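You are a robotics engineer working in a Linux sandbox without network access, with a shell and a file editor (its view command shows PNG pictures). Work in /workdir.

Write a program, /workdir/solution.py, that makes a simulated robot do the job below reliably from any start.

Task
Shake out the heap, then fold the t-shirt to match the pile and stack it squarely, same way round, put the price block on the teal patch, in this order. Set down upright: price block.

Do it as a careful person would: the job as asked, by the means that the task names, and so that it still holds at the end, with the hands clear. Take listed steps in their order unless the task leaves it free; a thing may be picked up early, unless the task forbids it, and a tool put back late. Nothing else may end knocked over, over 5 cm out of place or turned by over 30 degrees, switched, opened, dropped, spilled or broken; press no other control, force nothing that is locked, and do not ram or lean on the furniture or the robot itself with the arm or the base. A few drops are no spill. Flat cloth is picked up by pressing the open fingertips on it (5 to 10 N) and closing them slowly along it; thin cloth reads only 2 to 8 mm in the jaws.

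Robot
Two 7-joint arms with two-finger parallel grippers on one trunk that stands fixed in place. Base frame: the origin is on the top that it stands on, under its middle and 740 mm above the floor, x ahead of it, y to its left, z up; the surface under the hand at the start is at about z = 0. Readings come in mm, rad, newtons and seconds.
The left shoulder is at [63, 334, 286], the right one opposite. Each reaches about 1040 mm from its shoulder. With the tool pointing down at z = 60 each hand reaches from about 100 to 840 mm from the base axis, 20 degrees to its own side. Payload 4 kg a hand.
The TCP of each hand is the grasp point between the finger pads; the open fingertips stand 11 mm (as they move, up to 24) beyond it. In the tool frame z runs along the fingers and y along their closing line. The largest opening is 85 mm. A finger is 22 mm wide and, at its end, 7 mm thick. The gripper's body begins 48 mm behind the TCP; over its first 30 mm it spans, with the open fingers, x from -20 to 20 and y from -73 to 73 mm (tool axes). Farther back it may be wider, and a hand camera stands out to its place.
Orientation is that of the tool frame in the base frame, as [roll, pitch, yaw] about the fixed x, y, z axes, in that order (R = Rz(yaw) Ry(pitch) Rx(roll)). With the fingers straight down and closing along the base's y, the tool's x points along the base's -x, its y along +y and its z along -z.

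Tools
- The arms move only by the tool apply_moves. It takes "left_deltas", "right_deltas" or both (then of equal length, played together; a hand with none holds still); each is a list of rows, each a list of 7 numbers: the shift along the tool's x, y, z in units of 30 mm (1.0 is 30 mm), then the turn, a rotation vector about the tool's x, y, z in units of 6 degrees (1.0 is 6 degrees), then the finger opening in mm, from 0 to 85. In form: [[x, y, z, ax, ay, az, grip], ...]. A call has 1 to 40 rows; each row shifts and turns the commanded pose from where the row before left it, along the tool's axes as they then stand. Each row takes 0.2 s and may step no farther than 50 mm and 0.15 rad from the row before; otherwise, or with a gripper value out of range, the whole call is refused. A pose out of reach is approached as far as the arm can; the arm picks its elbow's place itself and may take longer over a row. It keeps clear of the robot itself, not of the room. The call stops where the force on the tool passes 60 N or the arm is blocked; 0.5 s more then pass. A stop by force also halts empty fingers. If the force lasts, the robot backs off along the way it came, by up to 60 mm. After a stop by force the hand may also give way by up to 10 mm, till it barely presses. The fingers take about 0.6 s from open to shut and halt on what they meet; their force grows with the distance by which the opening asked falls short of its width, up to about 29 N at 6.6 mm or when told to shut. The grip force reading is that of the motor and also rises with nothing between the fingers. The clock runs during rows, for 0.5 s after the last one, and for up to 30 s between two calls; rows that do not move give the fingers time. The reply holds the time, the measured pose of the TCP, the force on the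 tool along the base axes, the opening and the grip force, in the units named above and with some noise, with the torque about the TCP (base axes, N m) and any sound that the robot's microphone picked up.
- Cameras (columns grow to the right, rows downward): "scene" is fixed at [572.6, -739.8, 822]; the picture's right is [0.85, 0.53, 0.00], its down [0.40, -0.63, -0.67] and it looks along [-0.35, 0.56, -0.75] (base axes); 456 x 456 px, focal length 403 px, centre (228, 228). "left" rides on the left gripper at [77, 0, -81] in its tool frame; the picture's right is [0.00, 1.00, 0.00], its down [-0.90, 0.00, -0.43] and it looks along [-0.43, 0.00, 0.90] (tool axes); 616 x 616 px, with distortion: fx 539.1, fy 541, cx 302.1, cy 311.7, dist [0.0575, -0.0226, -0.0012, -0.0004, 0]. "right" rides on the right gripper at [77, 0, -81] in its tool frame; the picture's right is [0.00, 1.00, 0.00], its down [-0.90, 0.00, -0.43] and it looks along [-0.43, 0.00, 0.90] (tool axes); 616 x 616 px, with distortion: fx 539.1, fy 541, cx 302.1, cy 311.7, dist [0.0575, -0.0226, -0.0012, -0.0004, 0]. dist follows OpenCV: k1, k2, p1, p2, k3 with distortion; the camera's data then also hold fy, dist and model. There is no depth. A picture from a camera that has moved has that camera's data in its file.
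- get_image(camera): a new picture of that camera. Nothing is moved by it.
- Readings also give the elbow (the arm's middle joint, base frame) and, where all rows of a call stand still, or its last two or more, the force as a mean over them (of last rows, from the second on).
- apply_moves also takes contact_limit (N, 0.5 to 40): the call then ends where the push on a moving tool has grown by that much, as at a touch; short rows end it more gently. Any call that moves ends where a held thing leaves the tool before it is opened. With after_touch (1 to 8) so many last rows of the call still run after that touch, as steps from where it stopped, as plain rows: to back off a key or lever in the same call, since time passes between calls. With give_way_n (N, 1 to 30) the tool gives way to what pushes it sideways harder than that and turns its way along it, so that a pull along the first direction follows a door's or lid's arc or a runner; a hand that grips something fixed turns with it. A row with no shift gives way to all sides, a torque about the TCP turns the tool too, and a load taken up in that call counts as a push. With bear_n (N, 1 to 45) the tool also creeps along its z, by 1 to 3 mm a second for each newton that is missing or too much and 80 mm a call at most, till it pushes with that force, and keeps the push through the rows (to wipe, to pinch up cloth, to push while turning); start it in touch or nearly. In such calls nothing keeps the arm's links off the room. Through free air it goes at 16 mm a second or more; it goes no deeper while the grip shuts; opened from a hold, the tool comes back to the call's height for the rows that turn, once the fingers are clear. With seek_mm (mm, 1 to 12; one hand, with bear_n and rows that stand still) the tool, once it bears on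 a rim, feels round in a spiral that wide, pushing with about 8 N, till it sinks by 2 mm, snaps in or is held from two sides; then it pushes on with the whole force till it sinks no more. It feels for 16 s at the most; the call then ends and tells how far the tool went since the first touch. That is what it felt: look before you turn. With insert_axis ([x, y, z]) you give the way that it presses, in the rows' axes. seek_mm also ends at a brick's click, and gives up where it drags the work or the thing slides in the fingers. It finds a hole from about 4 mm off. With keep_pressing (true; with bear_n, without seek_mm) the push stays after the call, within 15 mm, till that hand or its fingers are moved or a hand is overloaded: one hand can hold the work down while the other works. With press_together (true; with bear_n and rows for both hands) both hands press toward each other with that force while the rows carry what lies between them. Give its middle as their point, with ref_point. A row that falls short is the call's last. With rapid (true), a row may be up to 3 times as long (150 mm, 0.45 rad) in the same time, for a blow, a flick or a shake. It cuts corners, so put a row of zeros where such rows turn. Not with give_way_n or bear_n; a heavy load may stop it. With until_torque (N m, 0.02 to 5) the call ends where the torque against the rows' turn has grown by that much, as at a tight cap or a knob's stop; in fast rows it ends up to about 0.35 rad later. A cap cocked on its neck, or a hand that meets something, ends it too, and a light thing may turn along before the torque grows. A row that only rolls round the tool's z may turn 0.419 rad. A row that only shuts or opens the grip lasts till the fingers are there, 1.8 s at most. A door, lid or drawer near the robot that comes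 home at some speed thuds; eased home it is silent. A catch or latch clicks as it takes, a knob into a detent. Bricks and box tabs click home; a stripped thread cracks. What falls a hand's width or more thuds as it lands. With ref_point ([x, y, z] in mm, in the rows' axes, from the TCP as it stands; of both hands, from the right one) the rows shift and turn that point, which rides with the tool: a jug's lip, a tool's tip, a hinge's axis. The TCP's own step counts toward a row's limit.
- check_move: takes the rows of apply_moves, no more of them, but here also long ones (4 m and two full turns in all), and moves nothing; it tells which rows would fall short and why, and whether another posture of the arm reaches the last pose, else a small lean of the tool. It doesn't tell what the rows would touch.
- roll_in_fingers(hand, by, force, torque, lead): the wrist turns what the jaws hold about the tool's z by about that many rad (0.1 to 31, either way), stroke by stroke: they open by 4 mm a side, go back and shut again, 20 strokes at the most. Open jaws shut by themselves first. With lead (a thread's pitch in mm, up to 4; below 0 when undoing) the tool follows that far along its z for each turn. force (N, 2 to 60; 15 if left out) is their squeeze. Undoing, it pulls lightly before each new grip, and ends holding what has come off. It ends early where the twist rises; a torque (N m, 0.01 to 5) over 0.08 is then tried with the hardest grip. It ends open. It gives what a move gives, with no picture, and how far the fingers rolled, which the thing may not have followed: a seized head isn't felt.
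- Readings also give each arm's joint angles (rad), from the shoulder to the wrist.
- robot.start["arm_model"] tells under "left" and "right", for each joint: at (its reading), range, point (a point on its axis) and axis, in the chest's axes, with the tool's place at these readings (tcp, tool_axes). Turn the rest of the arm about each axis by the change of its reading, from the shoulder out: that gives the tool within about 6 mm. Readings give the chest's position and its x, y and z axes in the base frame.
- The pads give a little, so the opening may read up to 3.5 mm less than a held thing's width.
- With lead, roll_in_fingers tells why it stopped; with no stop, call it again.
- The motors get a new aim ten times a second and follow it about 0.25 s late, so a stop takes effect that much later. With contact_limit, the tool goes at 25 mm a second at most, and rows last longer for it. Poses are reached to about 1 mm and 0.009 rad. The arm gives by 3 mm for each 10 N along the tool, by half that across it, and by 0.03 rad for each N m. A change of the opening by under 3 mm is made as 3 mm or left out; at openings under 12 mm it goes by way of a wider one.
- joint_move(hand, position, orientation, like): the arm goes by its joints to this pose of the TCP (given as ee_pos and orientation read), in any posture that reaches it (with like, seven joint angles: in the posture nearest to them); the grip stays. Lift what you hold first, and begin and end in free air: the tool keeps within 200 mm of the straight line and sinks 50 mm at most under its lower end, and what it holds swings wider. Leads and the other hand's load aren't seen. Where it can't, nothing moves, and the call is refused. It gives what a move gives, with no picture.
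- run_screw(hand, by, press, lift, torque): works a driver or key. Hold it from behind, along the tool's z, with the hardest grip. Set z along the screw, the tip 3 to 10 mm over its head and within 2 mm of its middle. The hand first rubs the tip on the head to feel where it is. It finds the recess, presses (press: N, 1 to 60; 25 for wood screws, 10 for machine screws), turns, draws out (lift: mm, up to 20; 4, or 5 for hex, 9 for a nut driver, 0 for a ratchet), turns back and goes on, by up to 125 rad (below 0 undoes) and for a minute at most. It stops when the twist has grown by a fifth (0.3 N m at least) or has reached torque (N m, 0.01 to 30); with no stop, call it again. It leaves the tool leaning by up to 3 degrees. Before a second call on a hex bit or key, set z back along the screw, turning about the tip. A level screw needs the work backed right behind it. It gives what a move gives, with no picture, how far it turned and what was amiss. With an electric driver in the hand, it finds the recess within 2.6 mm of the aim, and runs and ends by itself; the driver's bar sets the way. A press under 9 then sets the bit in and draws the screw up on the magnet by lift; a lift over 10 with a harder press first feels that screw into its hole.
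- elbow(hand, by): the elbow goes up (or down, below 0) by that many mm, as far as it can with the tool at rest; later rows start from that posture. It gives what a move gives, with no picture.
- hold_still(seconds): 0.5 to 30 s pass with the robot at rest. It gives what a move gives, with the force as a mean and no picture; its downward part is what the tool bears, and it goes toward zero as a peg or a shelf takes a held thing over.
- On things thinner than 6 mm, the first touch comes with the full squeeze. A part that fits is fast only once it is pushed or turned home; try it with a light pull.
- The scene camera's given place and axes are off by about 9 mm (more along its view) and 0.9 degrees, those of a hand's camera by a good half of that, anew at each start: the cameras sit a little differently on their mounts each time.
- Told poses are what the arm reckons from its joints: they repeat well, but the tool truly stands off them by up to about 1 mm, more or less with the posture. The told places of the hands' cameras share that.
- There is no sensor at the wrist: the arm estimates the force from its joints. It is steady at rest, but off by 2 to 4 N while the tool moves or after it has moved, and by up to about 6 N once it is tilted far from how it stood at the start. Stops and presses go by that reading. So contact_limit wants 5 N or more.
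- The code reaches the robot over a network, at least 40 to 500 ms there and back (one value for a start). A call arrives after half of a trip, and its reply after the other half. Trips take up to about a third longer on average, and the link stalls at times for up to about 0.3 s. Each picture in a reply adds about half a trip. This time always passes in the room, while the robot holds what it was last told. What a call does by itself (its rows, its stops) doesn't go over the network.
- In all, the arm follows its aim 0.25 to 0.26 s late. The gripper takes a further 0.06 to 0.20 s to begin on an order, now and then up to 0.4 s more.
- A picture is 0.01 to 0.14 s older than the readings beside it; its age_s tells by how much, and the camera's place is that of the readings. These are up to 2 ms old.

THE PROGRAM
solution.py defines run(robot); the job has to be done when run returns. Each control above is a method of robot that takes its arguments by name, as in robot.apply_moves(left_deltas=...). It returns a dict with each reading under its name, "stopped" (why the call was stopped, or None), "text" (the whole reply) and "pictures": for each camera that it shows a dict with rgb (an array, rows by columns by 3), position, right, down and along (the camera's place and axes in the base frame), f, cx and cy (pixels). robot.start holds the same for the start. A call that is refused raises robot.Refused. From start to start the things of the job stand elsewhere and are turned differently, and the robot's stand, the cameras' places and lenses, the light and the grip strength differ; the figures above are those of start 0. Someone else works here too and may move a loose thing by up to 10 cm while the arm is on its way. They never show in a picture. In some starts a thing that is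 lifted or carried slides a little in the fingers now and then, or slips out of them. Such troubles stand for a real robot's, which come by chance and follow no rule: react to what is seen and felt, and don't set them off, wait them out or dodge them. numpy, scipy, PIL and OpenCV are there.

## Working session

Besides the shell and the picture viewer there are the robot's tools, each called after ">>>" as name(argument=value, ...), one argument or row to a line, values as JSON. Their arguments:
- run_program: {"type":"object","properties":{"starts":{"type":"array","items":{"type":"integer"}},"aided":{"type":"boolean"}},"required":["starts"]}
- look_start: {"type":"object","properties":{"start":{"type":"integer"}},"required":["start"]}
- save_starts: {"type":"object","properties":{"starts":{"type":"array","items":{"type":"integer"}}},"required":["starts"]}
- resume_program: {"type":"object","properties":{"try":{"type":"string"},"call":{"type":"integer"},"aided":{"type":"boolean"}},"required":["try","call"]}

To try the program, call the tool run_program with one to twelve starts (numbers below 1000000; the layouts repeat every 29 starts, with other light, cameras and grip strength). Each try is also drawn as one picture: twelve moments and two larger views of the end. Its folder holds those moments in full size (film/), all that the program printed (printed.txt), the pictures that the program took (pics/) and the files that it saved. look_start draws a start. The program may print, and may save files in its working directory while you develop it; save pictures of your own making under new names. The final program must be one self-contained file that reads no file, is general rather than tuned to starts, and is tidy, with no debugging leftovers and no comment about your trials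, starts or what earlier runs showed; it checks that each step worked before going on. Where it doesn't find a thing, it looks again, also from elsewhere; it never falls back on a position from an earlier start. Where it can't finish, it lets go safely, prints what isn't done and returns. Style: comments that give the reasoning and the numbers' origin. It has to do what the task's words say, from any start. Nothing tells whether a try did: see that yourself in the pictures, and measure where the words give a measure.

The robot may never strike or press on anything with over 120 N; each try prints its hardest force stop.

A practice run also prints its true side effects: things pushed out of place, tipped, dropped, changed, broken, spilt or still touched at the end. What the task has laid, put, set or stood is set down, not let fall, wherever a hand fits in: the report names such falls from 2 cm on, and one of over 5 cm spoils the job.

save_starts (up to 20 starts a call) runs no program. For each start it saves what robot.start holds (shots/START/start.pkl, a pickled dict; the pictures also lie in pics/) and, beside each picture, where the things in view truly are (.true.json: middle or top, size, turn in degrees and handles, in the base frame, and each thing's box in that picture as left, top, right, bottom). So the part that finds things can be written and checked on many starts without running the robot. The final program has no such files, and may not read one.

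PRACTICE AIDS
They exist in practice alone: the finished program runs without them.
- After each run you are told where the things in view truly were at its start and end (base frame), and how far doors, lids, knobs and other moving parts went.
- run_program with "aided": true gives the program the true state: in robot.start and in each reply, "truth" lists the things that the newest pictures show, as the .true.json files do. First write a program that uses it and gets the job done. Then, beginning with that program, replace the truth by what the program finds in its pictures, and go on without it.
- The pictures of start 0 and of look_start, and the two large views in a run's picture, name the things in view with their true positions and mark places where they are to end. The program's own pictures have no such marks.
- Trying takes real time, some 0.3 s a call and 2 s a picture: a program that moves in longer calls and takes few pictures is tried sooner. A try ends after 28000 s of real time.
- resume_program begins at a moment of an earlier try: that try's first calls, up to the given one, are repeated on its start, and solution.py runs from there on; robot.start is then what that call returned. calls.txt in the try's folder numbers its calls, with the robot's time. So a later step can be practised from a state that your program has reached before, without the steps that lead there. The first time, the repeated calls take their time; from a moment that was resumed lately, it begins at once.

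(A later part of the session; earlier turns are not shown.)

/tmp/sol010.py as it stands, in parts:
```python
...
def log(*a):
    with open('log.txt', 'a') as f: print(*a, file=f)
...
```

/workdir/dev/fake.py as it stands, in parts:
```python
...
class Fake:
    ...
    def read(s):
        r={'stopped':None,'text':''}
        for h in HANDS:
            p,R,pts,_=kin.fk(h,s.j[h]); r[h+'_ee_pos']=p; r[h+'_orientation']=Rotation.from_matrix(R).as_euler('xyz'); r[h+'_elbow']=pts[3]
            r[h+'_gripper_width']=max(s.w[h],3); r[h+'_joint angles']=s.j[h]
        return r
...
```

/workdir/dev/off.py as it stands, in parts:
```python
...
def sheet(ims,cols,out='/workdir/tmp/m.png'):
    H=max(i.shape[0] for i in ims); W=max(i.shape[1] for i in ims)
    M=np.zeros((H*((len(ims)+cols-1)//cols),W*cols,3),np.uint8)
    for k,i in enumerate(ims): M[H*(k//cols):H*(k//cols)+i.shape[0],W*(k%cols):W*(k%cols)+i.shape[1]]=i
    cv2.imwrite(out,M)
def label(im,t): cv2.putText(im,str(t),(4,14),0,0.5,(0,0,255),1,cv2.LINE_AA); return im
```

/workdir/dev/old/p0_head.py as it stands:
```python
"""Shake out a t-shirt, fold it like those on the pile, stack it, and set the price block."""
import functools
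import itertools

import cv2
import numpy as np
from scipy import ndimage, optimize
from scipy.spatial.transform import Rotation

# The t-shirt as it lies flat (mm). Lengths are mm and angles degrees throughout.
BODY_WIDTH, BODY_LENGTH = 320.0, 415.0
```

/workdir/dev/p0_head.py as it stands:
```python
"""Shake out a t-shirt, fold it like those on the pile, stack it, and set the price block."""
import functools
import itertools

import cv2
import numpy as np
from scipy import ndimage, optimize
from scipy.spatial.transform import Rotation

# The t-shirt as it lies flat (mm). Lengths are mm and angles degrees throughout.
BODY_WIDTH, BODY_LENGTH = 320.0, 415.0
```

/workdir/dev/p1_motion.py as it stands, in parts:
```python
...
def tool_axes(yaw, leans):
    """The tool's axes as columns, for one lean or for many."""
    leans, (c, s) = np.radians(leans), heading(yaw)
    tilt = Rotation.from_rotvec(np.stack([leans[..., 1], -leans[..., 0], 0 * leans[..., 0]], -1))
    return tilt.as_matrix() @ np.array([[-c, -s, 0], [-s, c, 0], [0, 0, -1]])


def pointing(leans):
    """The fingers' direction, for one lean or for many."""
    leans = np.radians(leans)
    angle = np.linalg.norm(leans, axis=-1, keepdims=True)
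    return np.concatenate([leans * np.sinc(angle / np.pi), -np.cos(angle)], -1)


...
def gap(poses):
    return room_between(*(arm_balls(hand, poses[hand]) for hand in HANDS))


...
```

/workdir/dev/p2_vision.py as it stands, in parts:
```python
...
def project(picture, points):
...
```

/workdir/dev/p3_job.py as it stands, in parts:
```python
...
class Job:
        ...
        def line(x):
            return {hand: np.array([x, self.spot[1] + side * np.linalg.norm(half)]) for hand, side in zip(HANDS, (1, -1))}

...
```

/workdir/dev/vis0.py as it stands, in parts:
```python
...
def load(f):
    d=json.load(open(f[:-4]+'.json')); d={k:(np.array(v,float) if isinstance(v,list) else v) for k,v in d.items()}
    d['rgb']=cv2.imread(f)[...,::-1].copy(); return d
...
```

View /workdir/tmp/m.png

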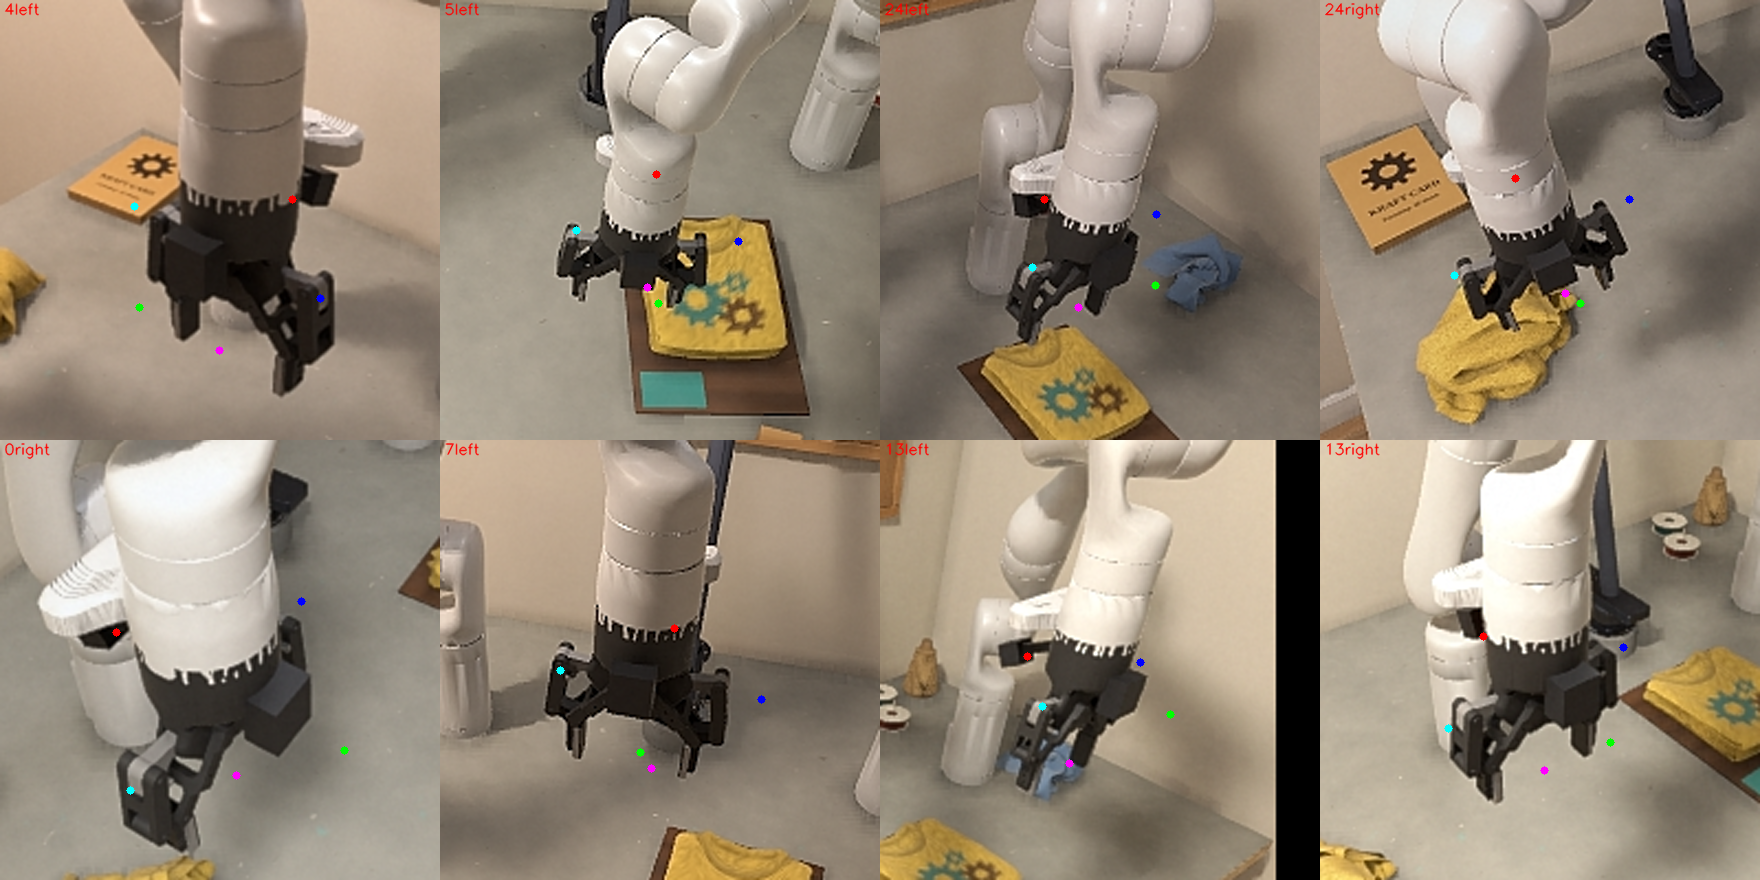

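```bash
cd /workdir; python3 - <<'E'
exec(open('/workdir/dev/off.py').read())
import re,pickle
ims=[]; C=np.array([-54,0,-112.]); Hs=np.array([15,17,15.])
for s,h in ((4,'left'),(24,'left'),(0,'right'),(7,'left'),(13,'left'),(13,'right'),(24,'right'),(5,'left')):
    st=pickle.load(open(f'shots/{s}/start.pkl','rb')); pic=st['pictures']['scene']
    p=np.array(st[h+'_ee_pos']); R=Rotation.from_euler('xyz',st[h+'_orientation']).as_matrix()
    c=project(pic,p+R@[0,0,-90]); 
    im=cv2.resize(np.pad(pic['rgb'],((70,70),(70,70),(0,0)))[int(c[1]):int(c[1])+140,int(c[0]):int(c[0])+140,::-1],None,fx=3,fy=3,interpolation=cv2.INTER_CUBIC)
    im=(255*(im/255.)**.6).astype(np.uint8)
    px=lambda q:tuple(int(v) for v in (project(pic,p+R@np.array(q,float))-c.astype(int)+70)*3)
    V=np.array(list(itertools.product((-1,1),repeat=3)))
    for a,b in itertools.combinations(V,2):
        if np.abs(a-b).sum()==2: cv2.line(im,px(C+a*Hs),px(C+b*Hs),(0,255,0),1)
    for q in ((0,46,11),(0,-46,11),(77,0,-81)): cv2.circle(im,px(q),3,(0,0,255),-1)
    ims.append(label(im,f'{s}{h}'))
sheet(ims,4)
out=[]
for f in sorted(glob.glob('/workdir/runs/01[567]_*/log.txt')):
    for l in open(f):
        m=re.search(r'L(\[.*?\]) f(\[.*?\]) .*R(\[.*?\]) f(\[.*?\])',l)
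        if m:
            L,fl,Rr,fr=[np.array(eval(x),float) for x in m.groups()]
            a,b=[p[:3]+tool_axes(p[3],p[4:])@C for p in (L,Rr)]
            out.append((round(np.linalg.norm(a-b)),int(np.linalg.norm(fl-fr)/2),f[14:25],l.split('<')[1].split()[0]))
print(sorted(out)[:30])
E
```

```text
[(6, 1, '017_start3/', 'release'), (7, 2, '017_start21', 'pinch'), (8, 0, '016_start11', 'pinch'), (9, 1, '016_start11', 'pinch'), (9, 1, '017_start21', 'pinch'), (9, 1, '017_start3/', 'release'), (9, 2, '017_start7/', 'pinch'), (10, 0, '016_start11', 'travel'), (10, 0, '017_start1/', 'travel'), (10, 0, '017_start2/', 'pinch'), (10, 0, '017_start24', 'pinch'), (10, 1, '016_start0/', 'pinch'), (10, 1, '017_start0/', 'pinch'), (10, 1, '017_start0/', 'travel'), (10, 1, '017_start24', 'pinch'), (10, 1, '017_start24', 'pinch'), (10, 1, '017_start4/', 'travel'), (10, 1, '017_start7/', 'travel'), (10, 2, '017_start1/', 'pinch'), (11, 0, '017_start8/', 'pinch'), (11, 1, '017_start0/', 'pinch'), (11, 1, '017_start0/', 'pinch'), (11, 1, '017_start21', 'pinch'), (11, 2, '017_start7/', 'release'), (11, 3, '017_start4/', 'pinch'), (12, 0, '016_start0/', 'travel'), (12, 0, '017_start24', 'pinch'), (12, 1, '016_start7/', 'pinch'), (12, 1, '017_start0/', 'pinch'), (12, 1, '017_start2/', 'travel')]
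```

View /workdir/tmp/m.png

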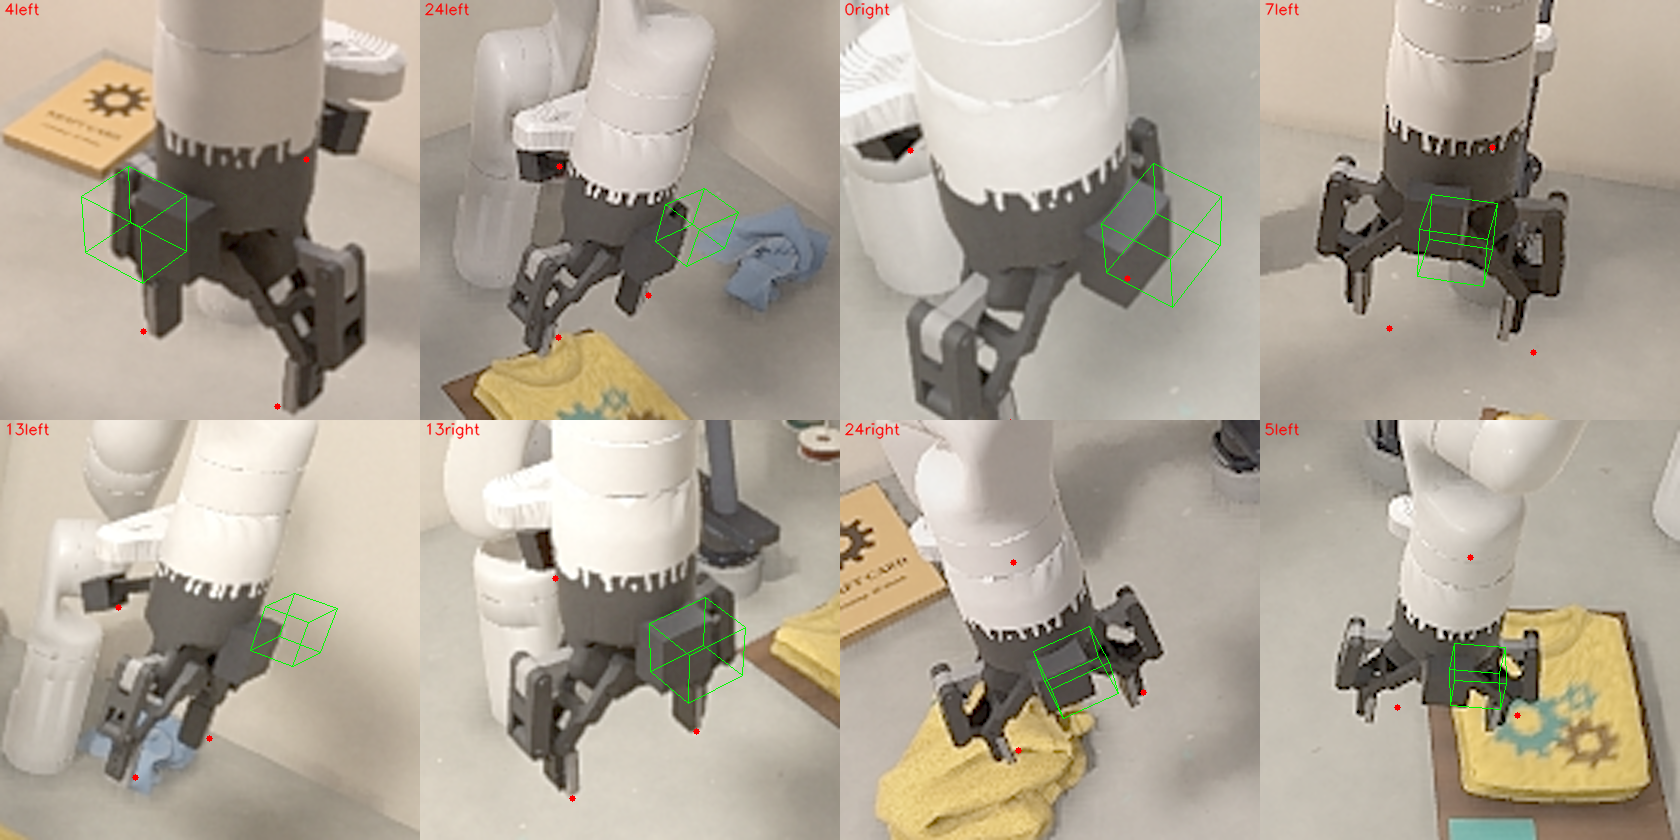

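```bash
cd /workdir; python3 - <<'E'
exec(open('/workdir/dev/off.py').read())
import re
out=[]
for f in sorted(glob.glob('/workdir/runs/01[567]_*/log.txt')):
    for l in open(f):
        m=re.search(r'L(\[.*?\]) f(\[.*?\]) .*R(\[.*?\]) f(\[.*?\])',l)
        if m:
            L,fl,Rr,fr=[np.array(eval(x),float) for x in m.groups()]
            a,b=[p[:3]-310*pointing(p[4:]) for p in (L,Rr)]
            out.append((round(np.linalg.norm(a-b)),round(gap({'left':L,'right':Rr})),int(np.linalg.norm(fl-fr)/2),f[14:25],l.split('<')[1].split()[0],np.round(a-b).astype(int).tolist(),L[3:].astype(int).tolist(),Rr[3:].astype(int).tolist()))
for o in sorted(out)[:14]: print(*o)
print()
for o in sorted(out,key=lambda o:-o[2])[:4]: print(*o)
print()
for o in sorted([o for o in out if o[4]=='lay_on_pile']): print(*o)
E
```

```text
114 2 37 017_start21 lay_on_pile [-4, 114, -2] [252, -41, 2] [84, -37, 6]
127 15 25 017_start4/ lay_on_pile [6, 127, 1] [248, -32, 1] [80, -29, 7]
134 22 1 017_start10 release [-13, 133, 3] [263, 0, -6] [103, 0, -1]
138 22 2 017_start21 pinch [7, 138, -5] [260, -1, -8] [92, 0, 0]
138 22 2 017_start7/ pinch [1, 138, -2] [260, -1, -8] [92, 0, 0]
138 24 1 017_start3/ release [-44, 130, 2] [260, 0, 0] [92, -6, 6]
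138 24 1 017_start3/ release [-38, 132, 9] [275, -18, -6] [106, -24, 0]
138 25 0 017_start24 travel [7, 138, 2] [260, -1, -4] [84, 0, 3]
138 25 1 017_start21 release [36, 133, -2] [264, -6, -6] [97, 0, 0]
139 23 0 017_start24 pinch [4, 139, -1] [260, -1, -8] [92, 0, 0]
139 23 0 017_start8/ pinch [4, 139, -2] [260, -1, -8] [92, 0, 0]
139 23 1 017_start0/ pinch [3, 139, -4] [260, -1, -8] [92, 0, 0]
139 23 1 017_start21 pinch [-3, 139, -1] [260, 0, -4] [92, 0, 4]
139 23 1 017_start21 pinch [17, 138, -4] [260, -1, -8] [92, 0, 0]

114 2 37 017_start21 lay_on_pile [-4, 114, -2] [252, -41, 2] [84, -37, 6]
127 15 25 017_start4/ lay_on_pile [6, 127, 1] [248, -32, 1] [80, -29, 7]
334 25 9 017_start8/ lay_on_pile [-68, 293, 144] [106, -18, 6] [105, -36, 48]
363 27 7 017_start2/ lay_on_pile [-195, 252, 174] [108, 0, 12] [108, -42, 48]

114 2 37 017_start21 lay_on_pile [-4, 114, -2] [252, -41, 2] [84, -37, 6]
127 15 25 017_start4/ lay_on_pile [6, 127, 1] [248, -32, 1] [80, -29, 7]
140 26 1 017_start3/ lay_on_pile [-43, 132, 17] [276, -24, 0] [108, -31, 6]
144 24 2 017_start14 lay_on_pile [-54, 127, 44] [270, -36, 0] [102, -48, 6]
147 23 2 017_start7/ lay_on_pile [69, 127, -24] [252, -36, 6] [83, -24, 12]
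148 25 2 017_start8/ lay_on_pile [65, 128, -36] [272, -31, -12] [104, -18, -6]
149 28 1 017_start1/ lay_on_pile [-53, 132, 44] [276, -36, 0] [108, -48, 6]
150 28 3 016_start1/ lay_on_pile [-55, 131, 50] [278, -36, 0] [110, -49, 6]
164 34 0 017_start4/ lay_on_pile [57, 153, -12] [248, -36, 0] [80, -30, 11]
167 28 3 017_start7/ lay_on_pile [99, 130, -34] [261, -36, 12] [85, -18, 18]
169 30 1 017_start24 lay_on_pile [94, 132, -48] [258, -42, 6] [90, -24, 12]
170 30 2 017_start7/ lay_on_pile [103, 130, -37] [254, -36, 6] [86, -18, 12]
177 60 3 016_start21 lay_on_pile [56, 162, -44] [259, -48, 1] [90, -36, 6]
184 26 2 015_start8/ lay_on_pile [-4, 184, 2] [116, -30, 0] [67, -30, 6]
186 33 3 017_start1/ lay_on_pile [-101, 126, 92] [270, -30, 6] [102, -54, 12]
188 32 1 017_start2/ lay_on_pile [-125, 128, 57] [261, -12, 6] [92, -36, 12]
189 22 1 017_start2/ lay_on_pile [-159, 85, 58] [261, -6, 13] [94, -36, 12]
190 23 1 016_start0/ lay_on_pile [160, 89, -53] [264, -36, 1] [95, -6, 0]
190 38 2 016_start7/ lay_on_pile [103, 157, -29] [253, -36, 7] [84, -18, 18]
191 33 1 016_start3/ lay_on_pile [-133, 126, 54] [268, -12, 6] [100, -36, 12]
191 45 1 016_start5/ lay_on_pile [150, 101, -63] [262, -36, 12] [94, -6, 6]
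194 41 1 017_start24 lay_on_pile [96, 164, -39] [256, -42, 6] [88, -24, 18]
203 43 1 015_start0/ lay_on_pile [-4, 203, 13] [117, -30, 18] [67, -30, 24]
205 48 2 017_start24 lay_on_pile [67, 194, -12] [259, -42, 6] [83, -30, 24]
208 33 0 017_start0/ lay_on_pile [146, 128, -76] [261, -42, -6] [93, -12, 0]
211 33 3 017_start21 lay_on_pile [135, 122, -106] [260, -54, -6] [92, -24, 0]
215 29 1 015_start0/ lay_on_pile [121, 171, -50] [88, -36, 6] [88, -12, 6]
215 34 2 016_start11 lay_on_pile [162, 132, -51] [262, -36, 6] [94, -6, 12]
218 23 2 017_start1/ lay_on_pile [-165, 85, 115] [259, -18, 12] [91, -54, 12]
224 27 0 017_start0/ lay_on_pile [187, 95, -78] [267, -42, 0] [99, -6, 0]
225 26 2 015_start3/ lay_on_pile [-208, 73, 44] [86, 0, 19] [128, -36, 6]
227 25 0 017_start3/ lay_on_pile [-199, 91, 60] [258, 0, 12] [90, -36, 12]
228 27 1 015_start3/ lay_on_pile [-71, 213, 39] [92, -24, 0] [92, -36, 12]
237 60 1 016_start24 lay_on_pile [65, 227, -13] [251, -42, 0] [83, -30, 24]
245 37 1 015_start4/ lay_on_pile [103, 216, -50] [62, -36, -12] [112, -18, 0]
246 28 1 016_start4/ lay_on_pile [174, 163, -61] [93, -36, -12] [93, -6, -6]
246 29 3 015_start21 lay_on_pile [130, 178, -110] [93, -54, -12] [93, -24, -6]
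246 34 1 015_start4/ lay_on_pile [103, 217, -50] [85, -36, -12] [85, -18, 0]
252 31 2 015_start8/ lay_on_pile [-124, 207, 73] [97, -12, 12] [97, -36, 24]
261 52 3 017_start21 lay_on_pile [170, 156, -122] [264, -54, -12] [96, -18, 0]
271 29 3 016_start8/ lay_on_pile [-63, 258, 55] [96, -24, 0] [96, -36, 24]
281 25 0 016_start3/ lay_on_pile [-185, 188, 98] [105, -7, 12] [105, -42, 24]
304 33 4 015_start21 lay_on_pile [235, 144, -128] [66, -54, -12] [117, -6, -12]
334 25 9 017_start8/ lay_on_pile [-68, 293, 144] [106, -18, 6] [105, -36, 48]
343 27 3 016_start2/ lay_on_pile [-98, 293, 149] [99, -13, 6] [99, -36, 48]
345 30 1 017_start10 lay_on_pile [130, 235, -216] [290, -54, -48] [143, -6, -6]
363 27 7 017_start2/ lay_on_pile [-195, 252, 174] [108, 0, 12] [108, -42, 48]
```

```bash
cd /workdir; ls; ls dev; wc -l dev/p*.py; cat dev/p0_head.py dev/p1_motion.py
```

```text
dev
pics
runs
shots
solution.py
start0
tmp
build.sh
e1.py
e10.py
e11.py
e12.py
e2.py
e3.py
e4.py
e5.py
e6.py
e7.py
e8.py
e9.py
fake.py
ids.py
kin.py
lib0.py
lib1.py
mont.py
off.py
old
p0_head.py
p1_motion.py
p2_vision.py
p2b_things.py
p3_job.py
p4_fold.py
p5_run.py
sheet.py
t3.py
tail_dev.py
tail_log.py
vis0.py
zoom.py
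   13 dev/p0_head.py
  298 dev/p1_motion.py
  191 dev/p2_vision.py
  130 dev/p2b_things.py
  405 dev/p3_job.py
  214 dev/p4_fold.py
   52 dev/p5_run.py
 1303 total
"""Shake out a t-shirt, fold it like those on the pile, stack it, and set the price block."""
import functools
import itertools

import cv2
import numpy as np
from scipy import ndimage, optimize
from scipy.spatial.transform import Rotation

# The t-shirt as it lies flat (mm). Lengths are mm and angles degrees throughout.
BODY_WIDTH, BODY_LENGTH = 320.0, 415.0


# ---------------------------------------------------------------------------
# Moving the hands
#
# A pose is [x, y, z, yaw, lean_x, lean_y]. At yaw 0 the fingers close along y
# and the hand's camera is on the robot's side. The lean is the horizontal
# direction toward which the fingers point, times their angle from straight down.
# ---------------------------------------------------------------------------

HANDS = ("left", "right")
OTHER = {"left": "right", "right": "left"}
SHOULDER = {"left": np.array([60.0, 330, 286]), "right": np.array([60.0, -330, 286])}
UPPER_ARM, FOREARM, WRIST_TO_TCP = 421.0, 314.0, 310.0  # from robot.start["arm_model"]
TIP = 24.0  # nearly shut fingertips stand this far beyond the TCP
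CAMERA_PLACE = np.array([77.0, 0, -81])
CAMERA_LOOK = np.array([-0.267, 0, 0.964])  # 10 degrees above the picture's middle, clear of the fingers
LEANS = np.array([(a, b) for a in range(-81, 82, 3) for b in range(-81, 82, 3) if np.hypot(a, b) <= 81], float)
# Balls that enclose wrist, gripper, cameras and lastly the fingers: x, y, z in the tool frame, and radius.
HAND_BALLS = np.array([(0, 0, -300, 48), (0, 0, -245, 48), (0, 0, -190, 48), (0, 0, -140, 46), (0, 0, -95, 43),
                       (0, 40, -55, 26), (0, -40, -55, 26), (78, 0, -88, 29), (55, 0, -165, 46),
                       (0, 16, -5, 20), (0, -16, -5, 20)], float)
# The post and the arms' feet: x, y, radius and height.
PILLARS = np.array([(0, 0, 35, 2000), (60, 330, 50, 360), (60, -330, 50, 360)], float)


class Trouble(Exception):
    """A step did not go as planned; things have to be looked at afresh."""


class Hopeless(Exception):
    """Trying again is of no use."""


def unit(v):
    v = np.asarray(v, float)
    return v / max(np.linalg.norm(v), 1e-9)


def heading(degrees):
    return np.array([np.cos(np.radians(degrees)), np.sin(np.radians(degrees))])


def bearing(v):
    return float(np.degrees(np.arctan2(v[1], v[0])))


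def left_of(v):
    return np.array([-v[1], v[0]])


def shifted(pose, x=0.0, y=0.0, z=0.0):
    return np.array(pose, float) + [x, y, z, 0, 0, 0]


def tool_axes(yaw, leans):
    """The tool's axes as columns, for one lean or for many."""
    leans, (c, s) = np.radians(leans), heading(yaw)
    tilt = Rotation.from_rotvec(np.stack([leans[..., 1], -leans[..., 0], 0 * leans[..., 0]], -1))
    return tilt.as_matrix() @ np.array([[-c, -s, 0], [-s, c, 0], [0, 0, -1]])


def pointing(leans):
    """The fingers' direction, for one lean or for many."""
    leans = np.radians(leans)
    angle = np.linalg.norm(leans, axis=-1, keepdims=True)
    return np.concatenate([leans * np.sinc(angle / np.pi), -np.cos(angle)], -1)


def arm_angles(wrist):
    """How steeply upper arm and forearm rise (rad) with the elbow up, for a wrist seen from the shoulder."""
    span = np.linalg.norm(wrist, axis=-1)
    rise = np.arcsin(wrist[..., 2] / span)

    def corner(near, far):
        return np.arccos(np.clip((span ** 2 + near ** 2 - far ** 2) / (2 * span * near), -1, 1))

    return rise + corner(UPPER_ARM, FOREARM), rise - corner(FOREARM, UPPER_ARM)


def arm_balls(hand, pose):
    """Balls (x, y, z, radius) that enclose the whole arm."""
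    shoulder, wrist = SHOULDER[hand], pose[:3] - WRIST_TO_TCP * pointing(pose[4:])
    upper, _ = arm_angles(wrist - shoulder)
    elbow = shoulder + UPPER_ARM * np.r_[unit((wrist - shoulder)[:2]) * np.cos(upper), np.sin(upper)]
    links = np.vstack([np.linspace(shoulder, elbow, 8), np.linspace(elbow, wrist, 6)])
    return np.vstack([np.c_[links, np.full(len(links), 56.0)],
                      np.c_[pose[:3] + HAND_BALLS[:, :3] @ tool_axes(pose[3], pose[4:]).T, HAND_BALLS[:, 3]]])


def room_between(a, b):
    return (np.linalg.norm(a[:, None, :3] - b[:, :3], axis=-1) - a[:, None, 3] - b[:, 3]).min()


def gap(poses):
    return room_between(*(arm_balls(hand, poses[hand]) for hand in HANDS))


def best_together(choices, room=25.0):
    """Of each hand's (cost, pose) choices, the cheapest that leave room between the arms."""
    choices = {hand: sorted(found, key=lambda choice: choice[0])[:150] for hand, found in choices.items()}
    if len(choices) == 1:
        return {hand: found[0][1] for hand, found in choices.items()}
    left, right = choices["left"], choices["right"]
    balls = functools.cache(lambda hand, i: arm_balls(hand, choices[hand][i][1]))
    costs = np.add.outer([cost for cost, _ in left], [cost for cost, _ in right])
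    for i, j in zip(*np.unravel_index(np.argsort(costs, axis=None), costs.shape)):
        if room_between(balls("left", i), balls("right", j)) > room:
            return {"left": left[i][1], "right": right[j][1]}
    raise Trouble("the hands cannot come that close together")


class Arms:
    """Finds poses that the arms can take, turns way points into rows and plays them."""

    def __init__(self, robot):
        self.robot = robot
        self.forward = np.array([1.0, 0])  # across the table, away from the wall behind it
        self.pose, self.grip, self.reading = {}, {}, robot.start
        for hand in HANDS:
            width = robot.start[hand + "_gripper_width"]
            self.grip[hand] = float(min(round(width), 85)) if width > 25 else 0.0
        self._take(robot.start)
        self.rows, self.end = [], dict(self.pose)

    def _take(self, reply):
        self.reading = reply
        for hand in HANDS:
            axes = Rotation.from_euler("xyz", reply[hand + "_orientation"]).as_matrix()
            lean = unit(axes[:2, 2]) * np.degrees(np.arccos(np.clip(-axes[2, 2], -1, 1)))
            yaw = -bearing((tool_axes(0, lean).T @ axes)[:2, 0])
            # The last joint stops where the camera faces the shoulder, so yaws run from -50 to 310.
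            self.pose[hand] = np.array([*reply[hand + "_ee_pos"], (yaw + 50) % 360 - 50, *lean])

    def width(self, hand):
        return self.reading[hand + "_gripper_width"]

    # ----- poses

    def strain(self, hand, places, yaw, leans):
        """By how much (roughly mm) each pose lies outside the arm's easy range, elbow up."""
        axes = tool_axes(yaw, leans)
        fingers = axes[..., 2]
        wrist = places - WRIST_TO_TCP * fingers - SHOULDER[hand]
        span, out = np.linalg.norm(wrist, axis=-1), np.linalg.norm(wrist[..., :2], axis=-1) + 1e-6
        upper, fore = arm_angles(wrist)
        along = (wrist * fingers)[..., :2].sum(-1) / out * np.cos(fore) + fingers[..., 2] * np.sin(fore)
        bend = np.degrees(np.arccos(np.clip(along, -1, 1)))
        roll = yaw - 180 - np.degrees(np.arctan2(wrist[..., 1], wrist[..., 0]))
        # The elbow's range allows a span of 243 to 735 mm; the wrist bends by 117 degrees and rolls by
        # 175. With the upper arm upright two shoulder joints line up, and the elbow drifts sideways.
        over = [span - 712, 258 - span, 4 * (bend - 110), 2 * (np.abs(roll) - 150), 2 * (np.degrees(upper) - 78)]
        # Walls may stand right behind the arms' feet and to the left of them.
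        balls = places[..., None, :] + HAND_BALLS[:, :3] @ np.swapaxes(axes, -1, -2)
        radii = HAND_BALLS[:, 3]
        for outward, room in ((-self.forward, 35), (left_of(self.forward), 95)):
            over.append((balls[..., :2] @ outward + radii).max(-1) - (PILLARS[:, :2] @ outward).max() - room)
        for x, y, radius, height in PILLARS:
            beside = np.hypot(balls[..., 0] - x, balls[..., 1] - y) - radius
            over.append(22 + (radii - np.maximum(beside, balls[..., 2] - height)).max(-1))
        over.append(4 + (radii - balls[..., 2])[..., :-2].max(-1))
        return np.maximum(over, 0).sum(0)

    def within_reach(self, hand, pose):
        """The pose with its lean changed as little as the arm needs."""
        pose = np.array(pose, float)
        if self.strain(hand, pose[:3], pose[3], pose[4:]) > 3:
            cost = 3 * self.strain(hand, pose[:3], pose[3], LEANS) + np.linalg.norm(LEANS - pose[4:], axis=1)
            pose[4:] = LEANS[np.argmin(cost)]
        return pose

    def view_pose(self, hand, target, distance, yaw, other):
        """A pose from which the hand's camera looks at the target as steeply as the arm allows,
        clear of the other hand's pose; from less far, if need be."""
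        axes = tool_axes(yaw, LEANS)
        look, found = axes @ CAMERA_LOOK, []
        slant = np.degrees(np.arccos(np.clip(-look[:, 2], -1, 1)))
        for nearer in (0, 30, 60, 100):
            places = target - (distance - nearer) * look - axes @ CAMERA_PLACE
            easy = (self.strain(hand, places, yaw, LEANS) < 3) & (places[:, 2] > 140) & (slant < 55)
            found += [(slant[i] + nearer / 6, np.array([*places[i], yaw, *LEANS[i]])) for i in np.flatnonzero(easy)]
        other = arm_balls(OTHER[hand], other)
        for _, pose in sorted(found, key=lambda choice: choice[0]):
            if room_between(arm_balls(hand, pose), other) > 60:
                return pose
        raise Trouble(f"the {hand} camera cannot get there")

    def tip_poses(self, hand, point, yaw, leans, count, favoured=0.0):
        """The few cheapest (cost, pose) that put the fingertips at the point."""
        places = point - TIP * pointing(leans)
        sizes = np.linalg.norm(leans, axis=1)
        places[:, 2] += 11 * np.sin(np.radians(sizes))  # a leaning finger, 22 mm wide, touches with a corner
        cost = (5 * self.strain(hand, places, yaw, leans) + np.linalg.norm(leans - favoured, axis=1)
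                + 0.4 * np.linalg.norm(leans - self.end[hand][4:], axis=1))
        return [(cost[i], np.array([*places[i], yaw, *leans[i]])) for i in np.argsort(cost)[:count]]

    def pinch_poses(self, hand, point, closing, strictness):
        """Choices for closing along a line. The tool may lean only about that line, or one fingertip
        would stay in the air; where that won't do, the line is turned."""
        found = []
        for yaw in range(60, 261, 8):
            off_line = abs((yaw - bearing(closing)) % 180 - 90)
            found += [(cost + strictness * off_line + 0.15 * abs(yaw - 135), pose) for cost, pose in
                      self.tip_poses(hand, point, yaw, np.arange(-48.0, 49, 4)[:, None] * heading(yaw), 10)]
        return found

    # ----- moves

    def to(self, goals, grip=None, step=48.0, turn=8.0, exact=False):
        """Queue a straight move; a row takes 0.2 s and may go 50 mm and 8.6 degrees.
        Unless exact, the tools lean on the way as the arms need."""
        grip = {} if grip is None else {hand: grip for hand in goals}

        def eased(poses):
            return poses if exact else {hand: self.within_reach(hand, pose) for hand, pose in poses.items()}

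        def between(a, b):
            count = max([1] + [int(np.ceil(max(np.linalg.norm(b[h][:3] - a[h][:3]) / step,
                                               np.linalg.norm(b[h][3:] - a[h][3:]) / turn))) for h in b])
            return [{h: a[h] + (b[h] - a[h]) * i / count for h in b} for i in range(1, count + 1)]

        rows, last = [], dict(self.end)
        for station in between(last, eased(goals)) if goals else ():
            for poses in between(last, eased(station)):
                if gap({**last, **poses}) < min(5, gap(last) - 1):
                    raise Trouble("the arms would meet")
                last = {**last, **poses}
                rows.append((last, grip, set(goals)))
        self.rows, self.end = self.rows + rows, last
        return self

    def fingers(self, hands, *openings):
        """Queue one row for each opening, with the hands at rest."""
        for opening in openings:
            self.rows.append((self.end, {hand: opening for hand in hands}, set(hands)))
        return self

    def forget(self):
        self.rows, self.end = [], dict(self.pose)

    def play(self, guarded=False, **options):
        """Run what is queued. Unless guarded, a stop or a pose not reached is trouble."""
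        rows, calls = self.rows, int(np.ceil(len(self.rows) / 40))
        try:
            for k in range(calls):
                part = rows[k * len(rows) // calls:(k + 1) * len(rows) // calls]
                hands = set().union(*(row[2] for row in part))
                stopped = self._call(part, hands, options)["stopped"]
                if stopped and (not guarded or "left the tool" in stopped):
                    raise Trouble(stopped)
                if stopped:
                    break
                for hand in hands:
                    if not guarded and np.linalg.norm(self.pose[hand][:3] - part[-1][0][hand][:3]) > 20:
                        raise Trouble(f"the {hand} hand fell short")
        finally:
            self.forget()

    def _call(self, part, hands, options):
        deltas, most = {}, 3 if options.get("rapid") else 1
        for hand in hands:
            pose, deltas[hand] = self.pose[hand], []
            place, axes = pose[:3], tool_axes(pose[3], pose[4:])
            for poses, grip, _ in part:
                pose, self.grip[hand] = poses[hand], float(grip.get(hand, self.grip[hand]))
                # Capped at a row's limits, in case the hand stands a little off the plan.
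                shift = axes.T @ (pose[:3] - place)
                shift *= min(1, 49.5 * most / max(np.linalg.norm(shift), 1e-9))
                turn = Rotation.from_matrix(axes.T @ tool_axes(pose[3], pose[4:])).as_rotvec()
                turn *= min(1, 0.148 * most / max(np.linalg.norm(turn), 1e-9))
                place, axes = place + axes @ shift, axes @ Rotation.from_rotvec(turn).as_matrix()
                deltas[hand].append([*(shift / 30).tolist(), *(np.degrees(turn) / 6).tolist(), self.grip[hand]])
        self._take(self.robot.apply_moves(**{hand + "_deltas": d for hand, d in deltas.items()}, **options))
        return self.reading

    def swing(self, hand, pose):
        """Go by the joints, into the plain elbow-up posture that the rows are planned for."""
        pose, side = self.within_reach(hand, pose), 1 if hand == "right" else -1
        azimuth = bearing(pose[:3] - WRIST_TO_TCP * pointing(pose[4:]) - SHOULDER[hand])
        like = np.radians([side * azimuth, 25, 0, 75, 0, 75, side * (pose[3] - azimuth - 180)])
        angles = Rotation.from_matrix(tool_axes(pose[3], pose[4:])).as_euler("xyz")
        try:
            self._take(self.robot.joint_move(hand=hand, position=pose[:3].tolist(),
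                                             orientation=angles.tolist(), like=like.tolist()))
        except self.robot.Refused as refusal:
            raise Trouble(f"the {hand} arm cannot swing: {refusal}") from None
        finally:
            self.forget()

    def raise_elbows(self):
        """Over many moves an elbow sinks sideways, toward a wall or the other arm."""
        for hand in HANDS:
            wrist = self.pose[hand][:3] - WRIST_TO_TCP * pointing(self.pose[hand][4:]) - SHOULDER[hand]
            elbow = np.array(self.reading[hand + "_elbow"]) - SHOULDER[hand]
            sunk = UPPER_ARM * np.sin(arm_angles(wrist)[0]) - elbow[2]
            if abs(elbow[:2] @ left_of(unit(wrist[:2]))) > 45 and sunk > 10:
                self._take(self.robot.elbow(hand=hand, by=float(sunk)))
        self.forget()
```

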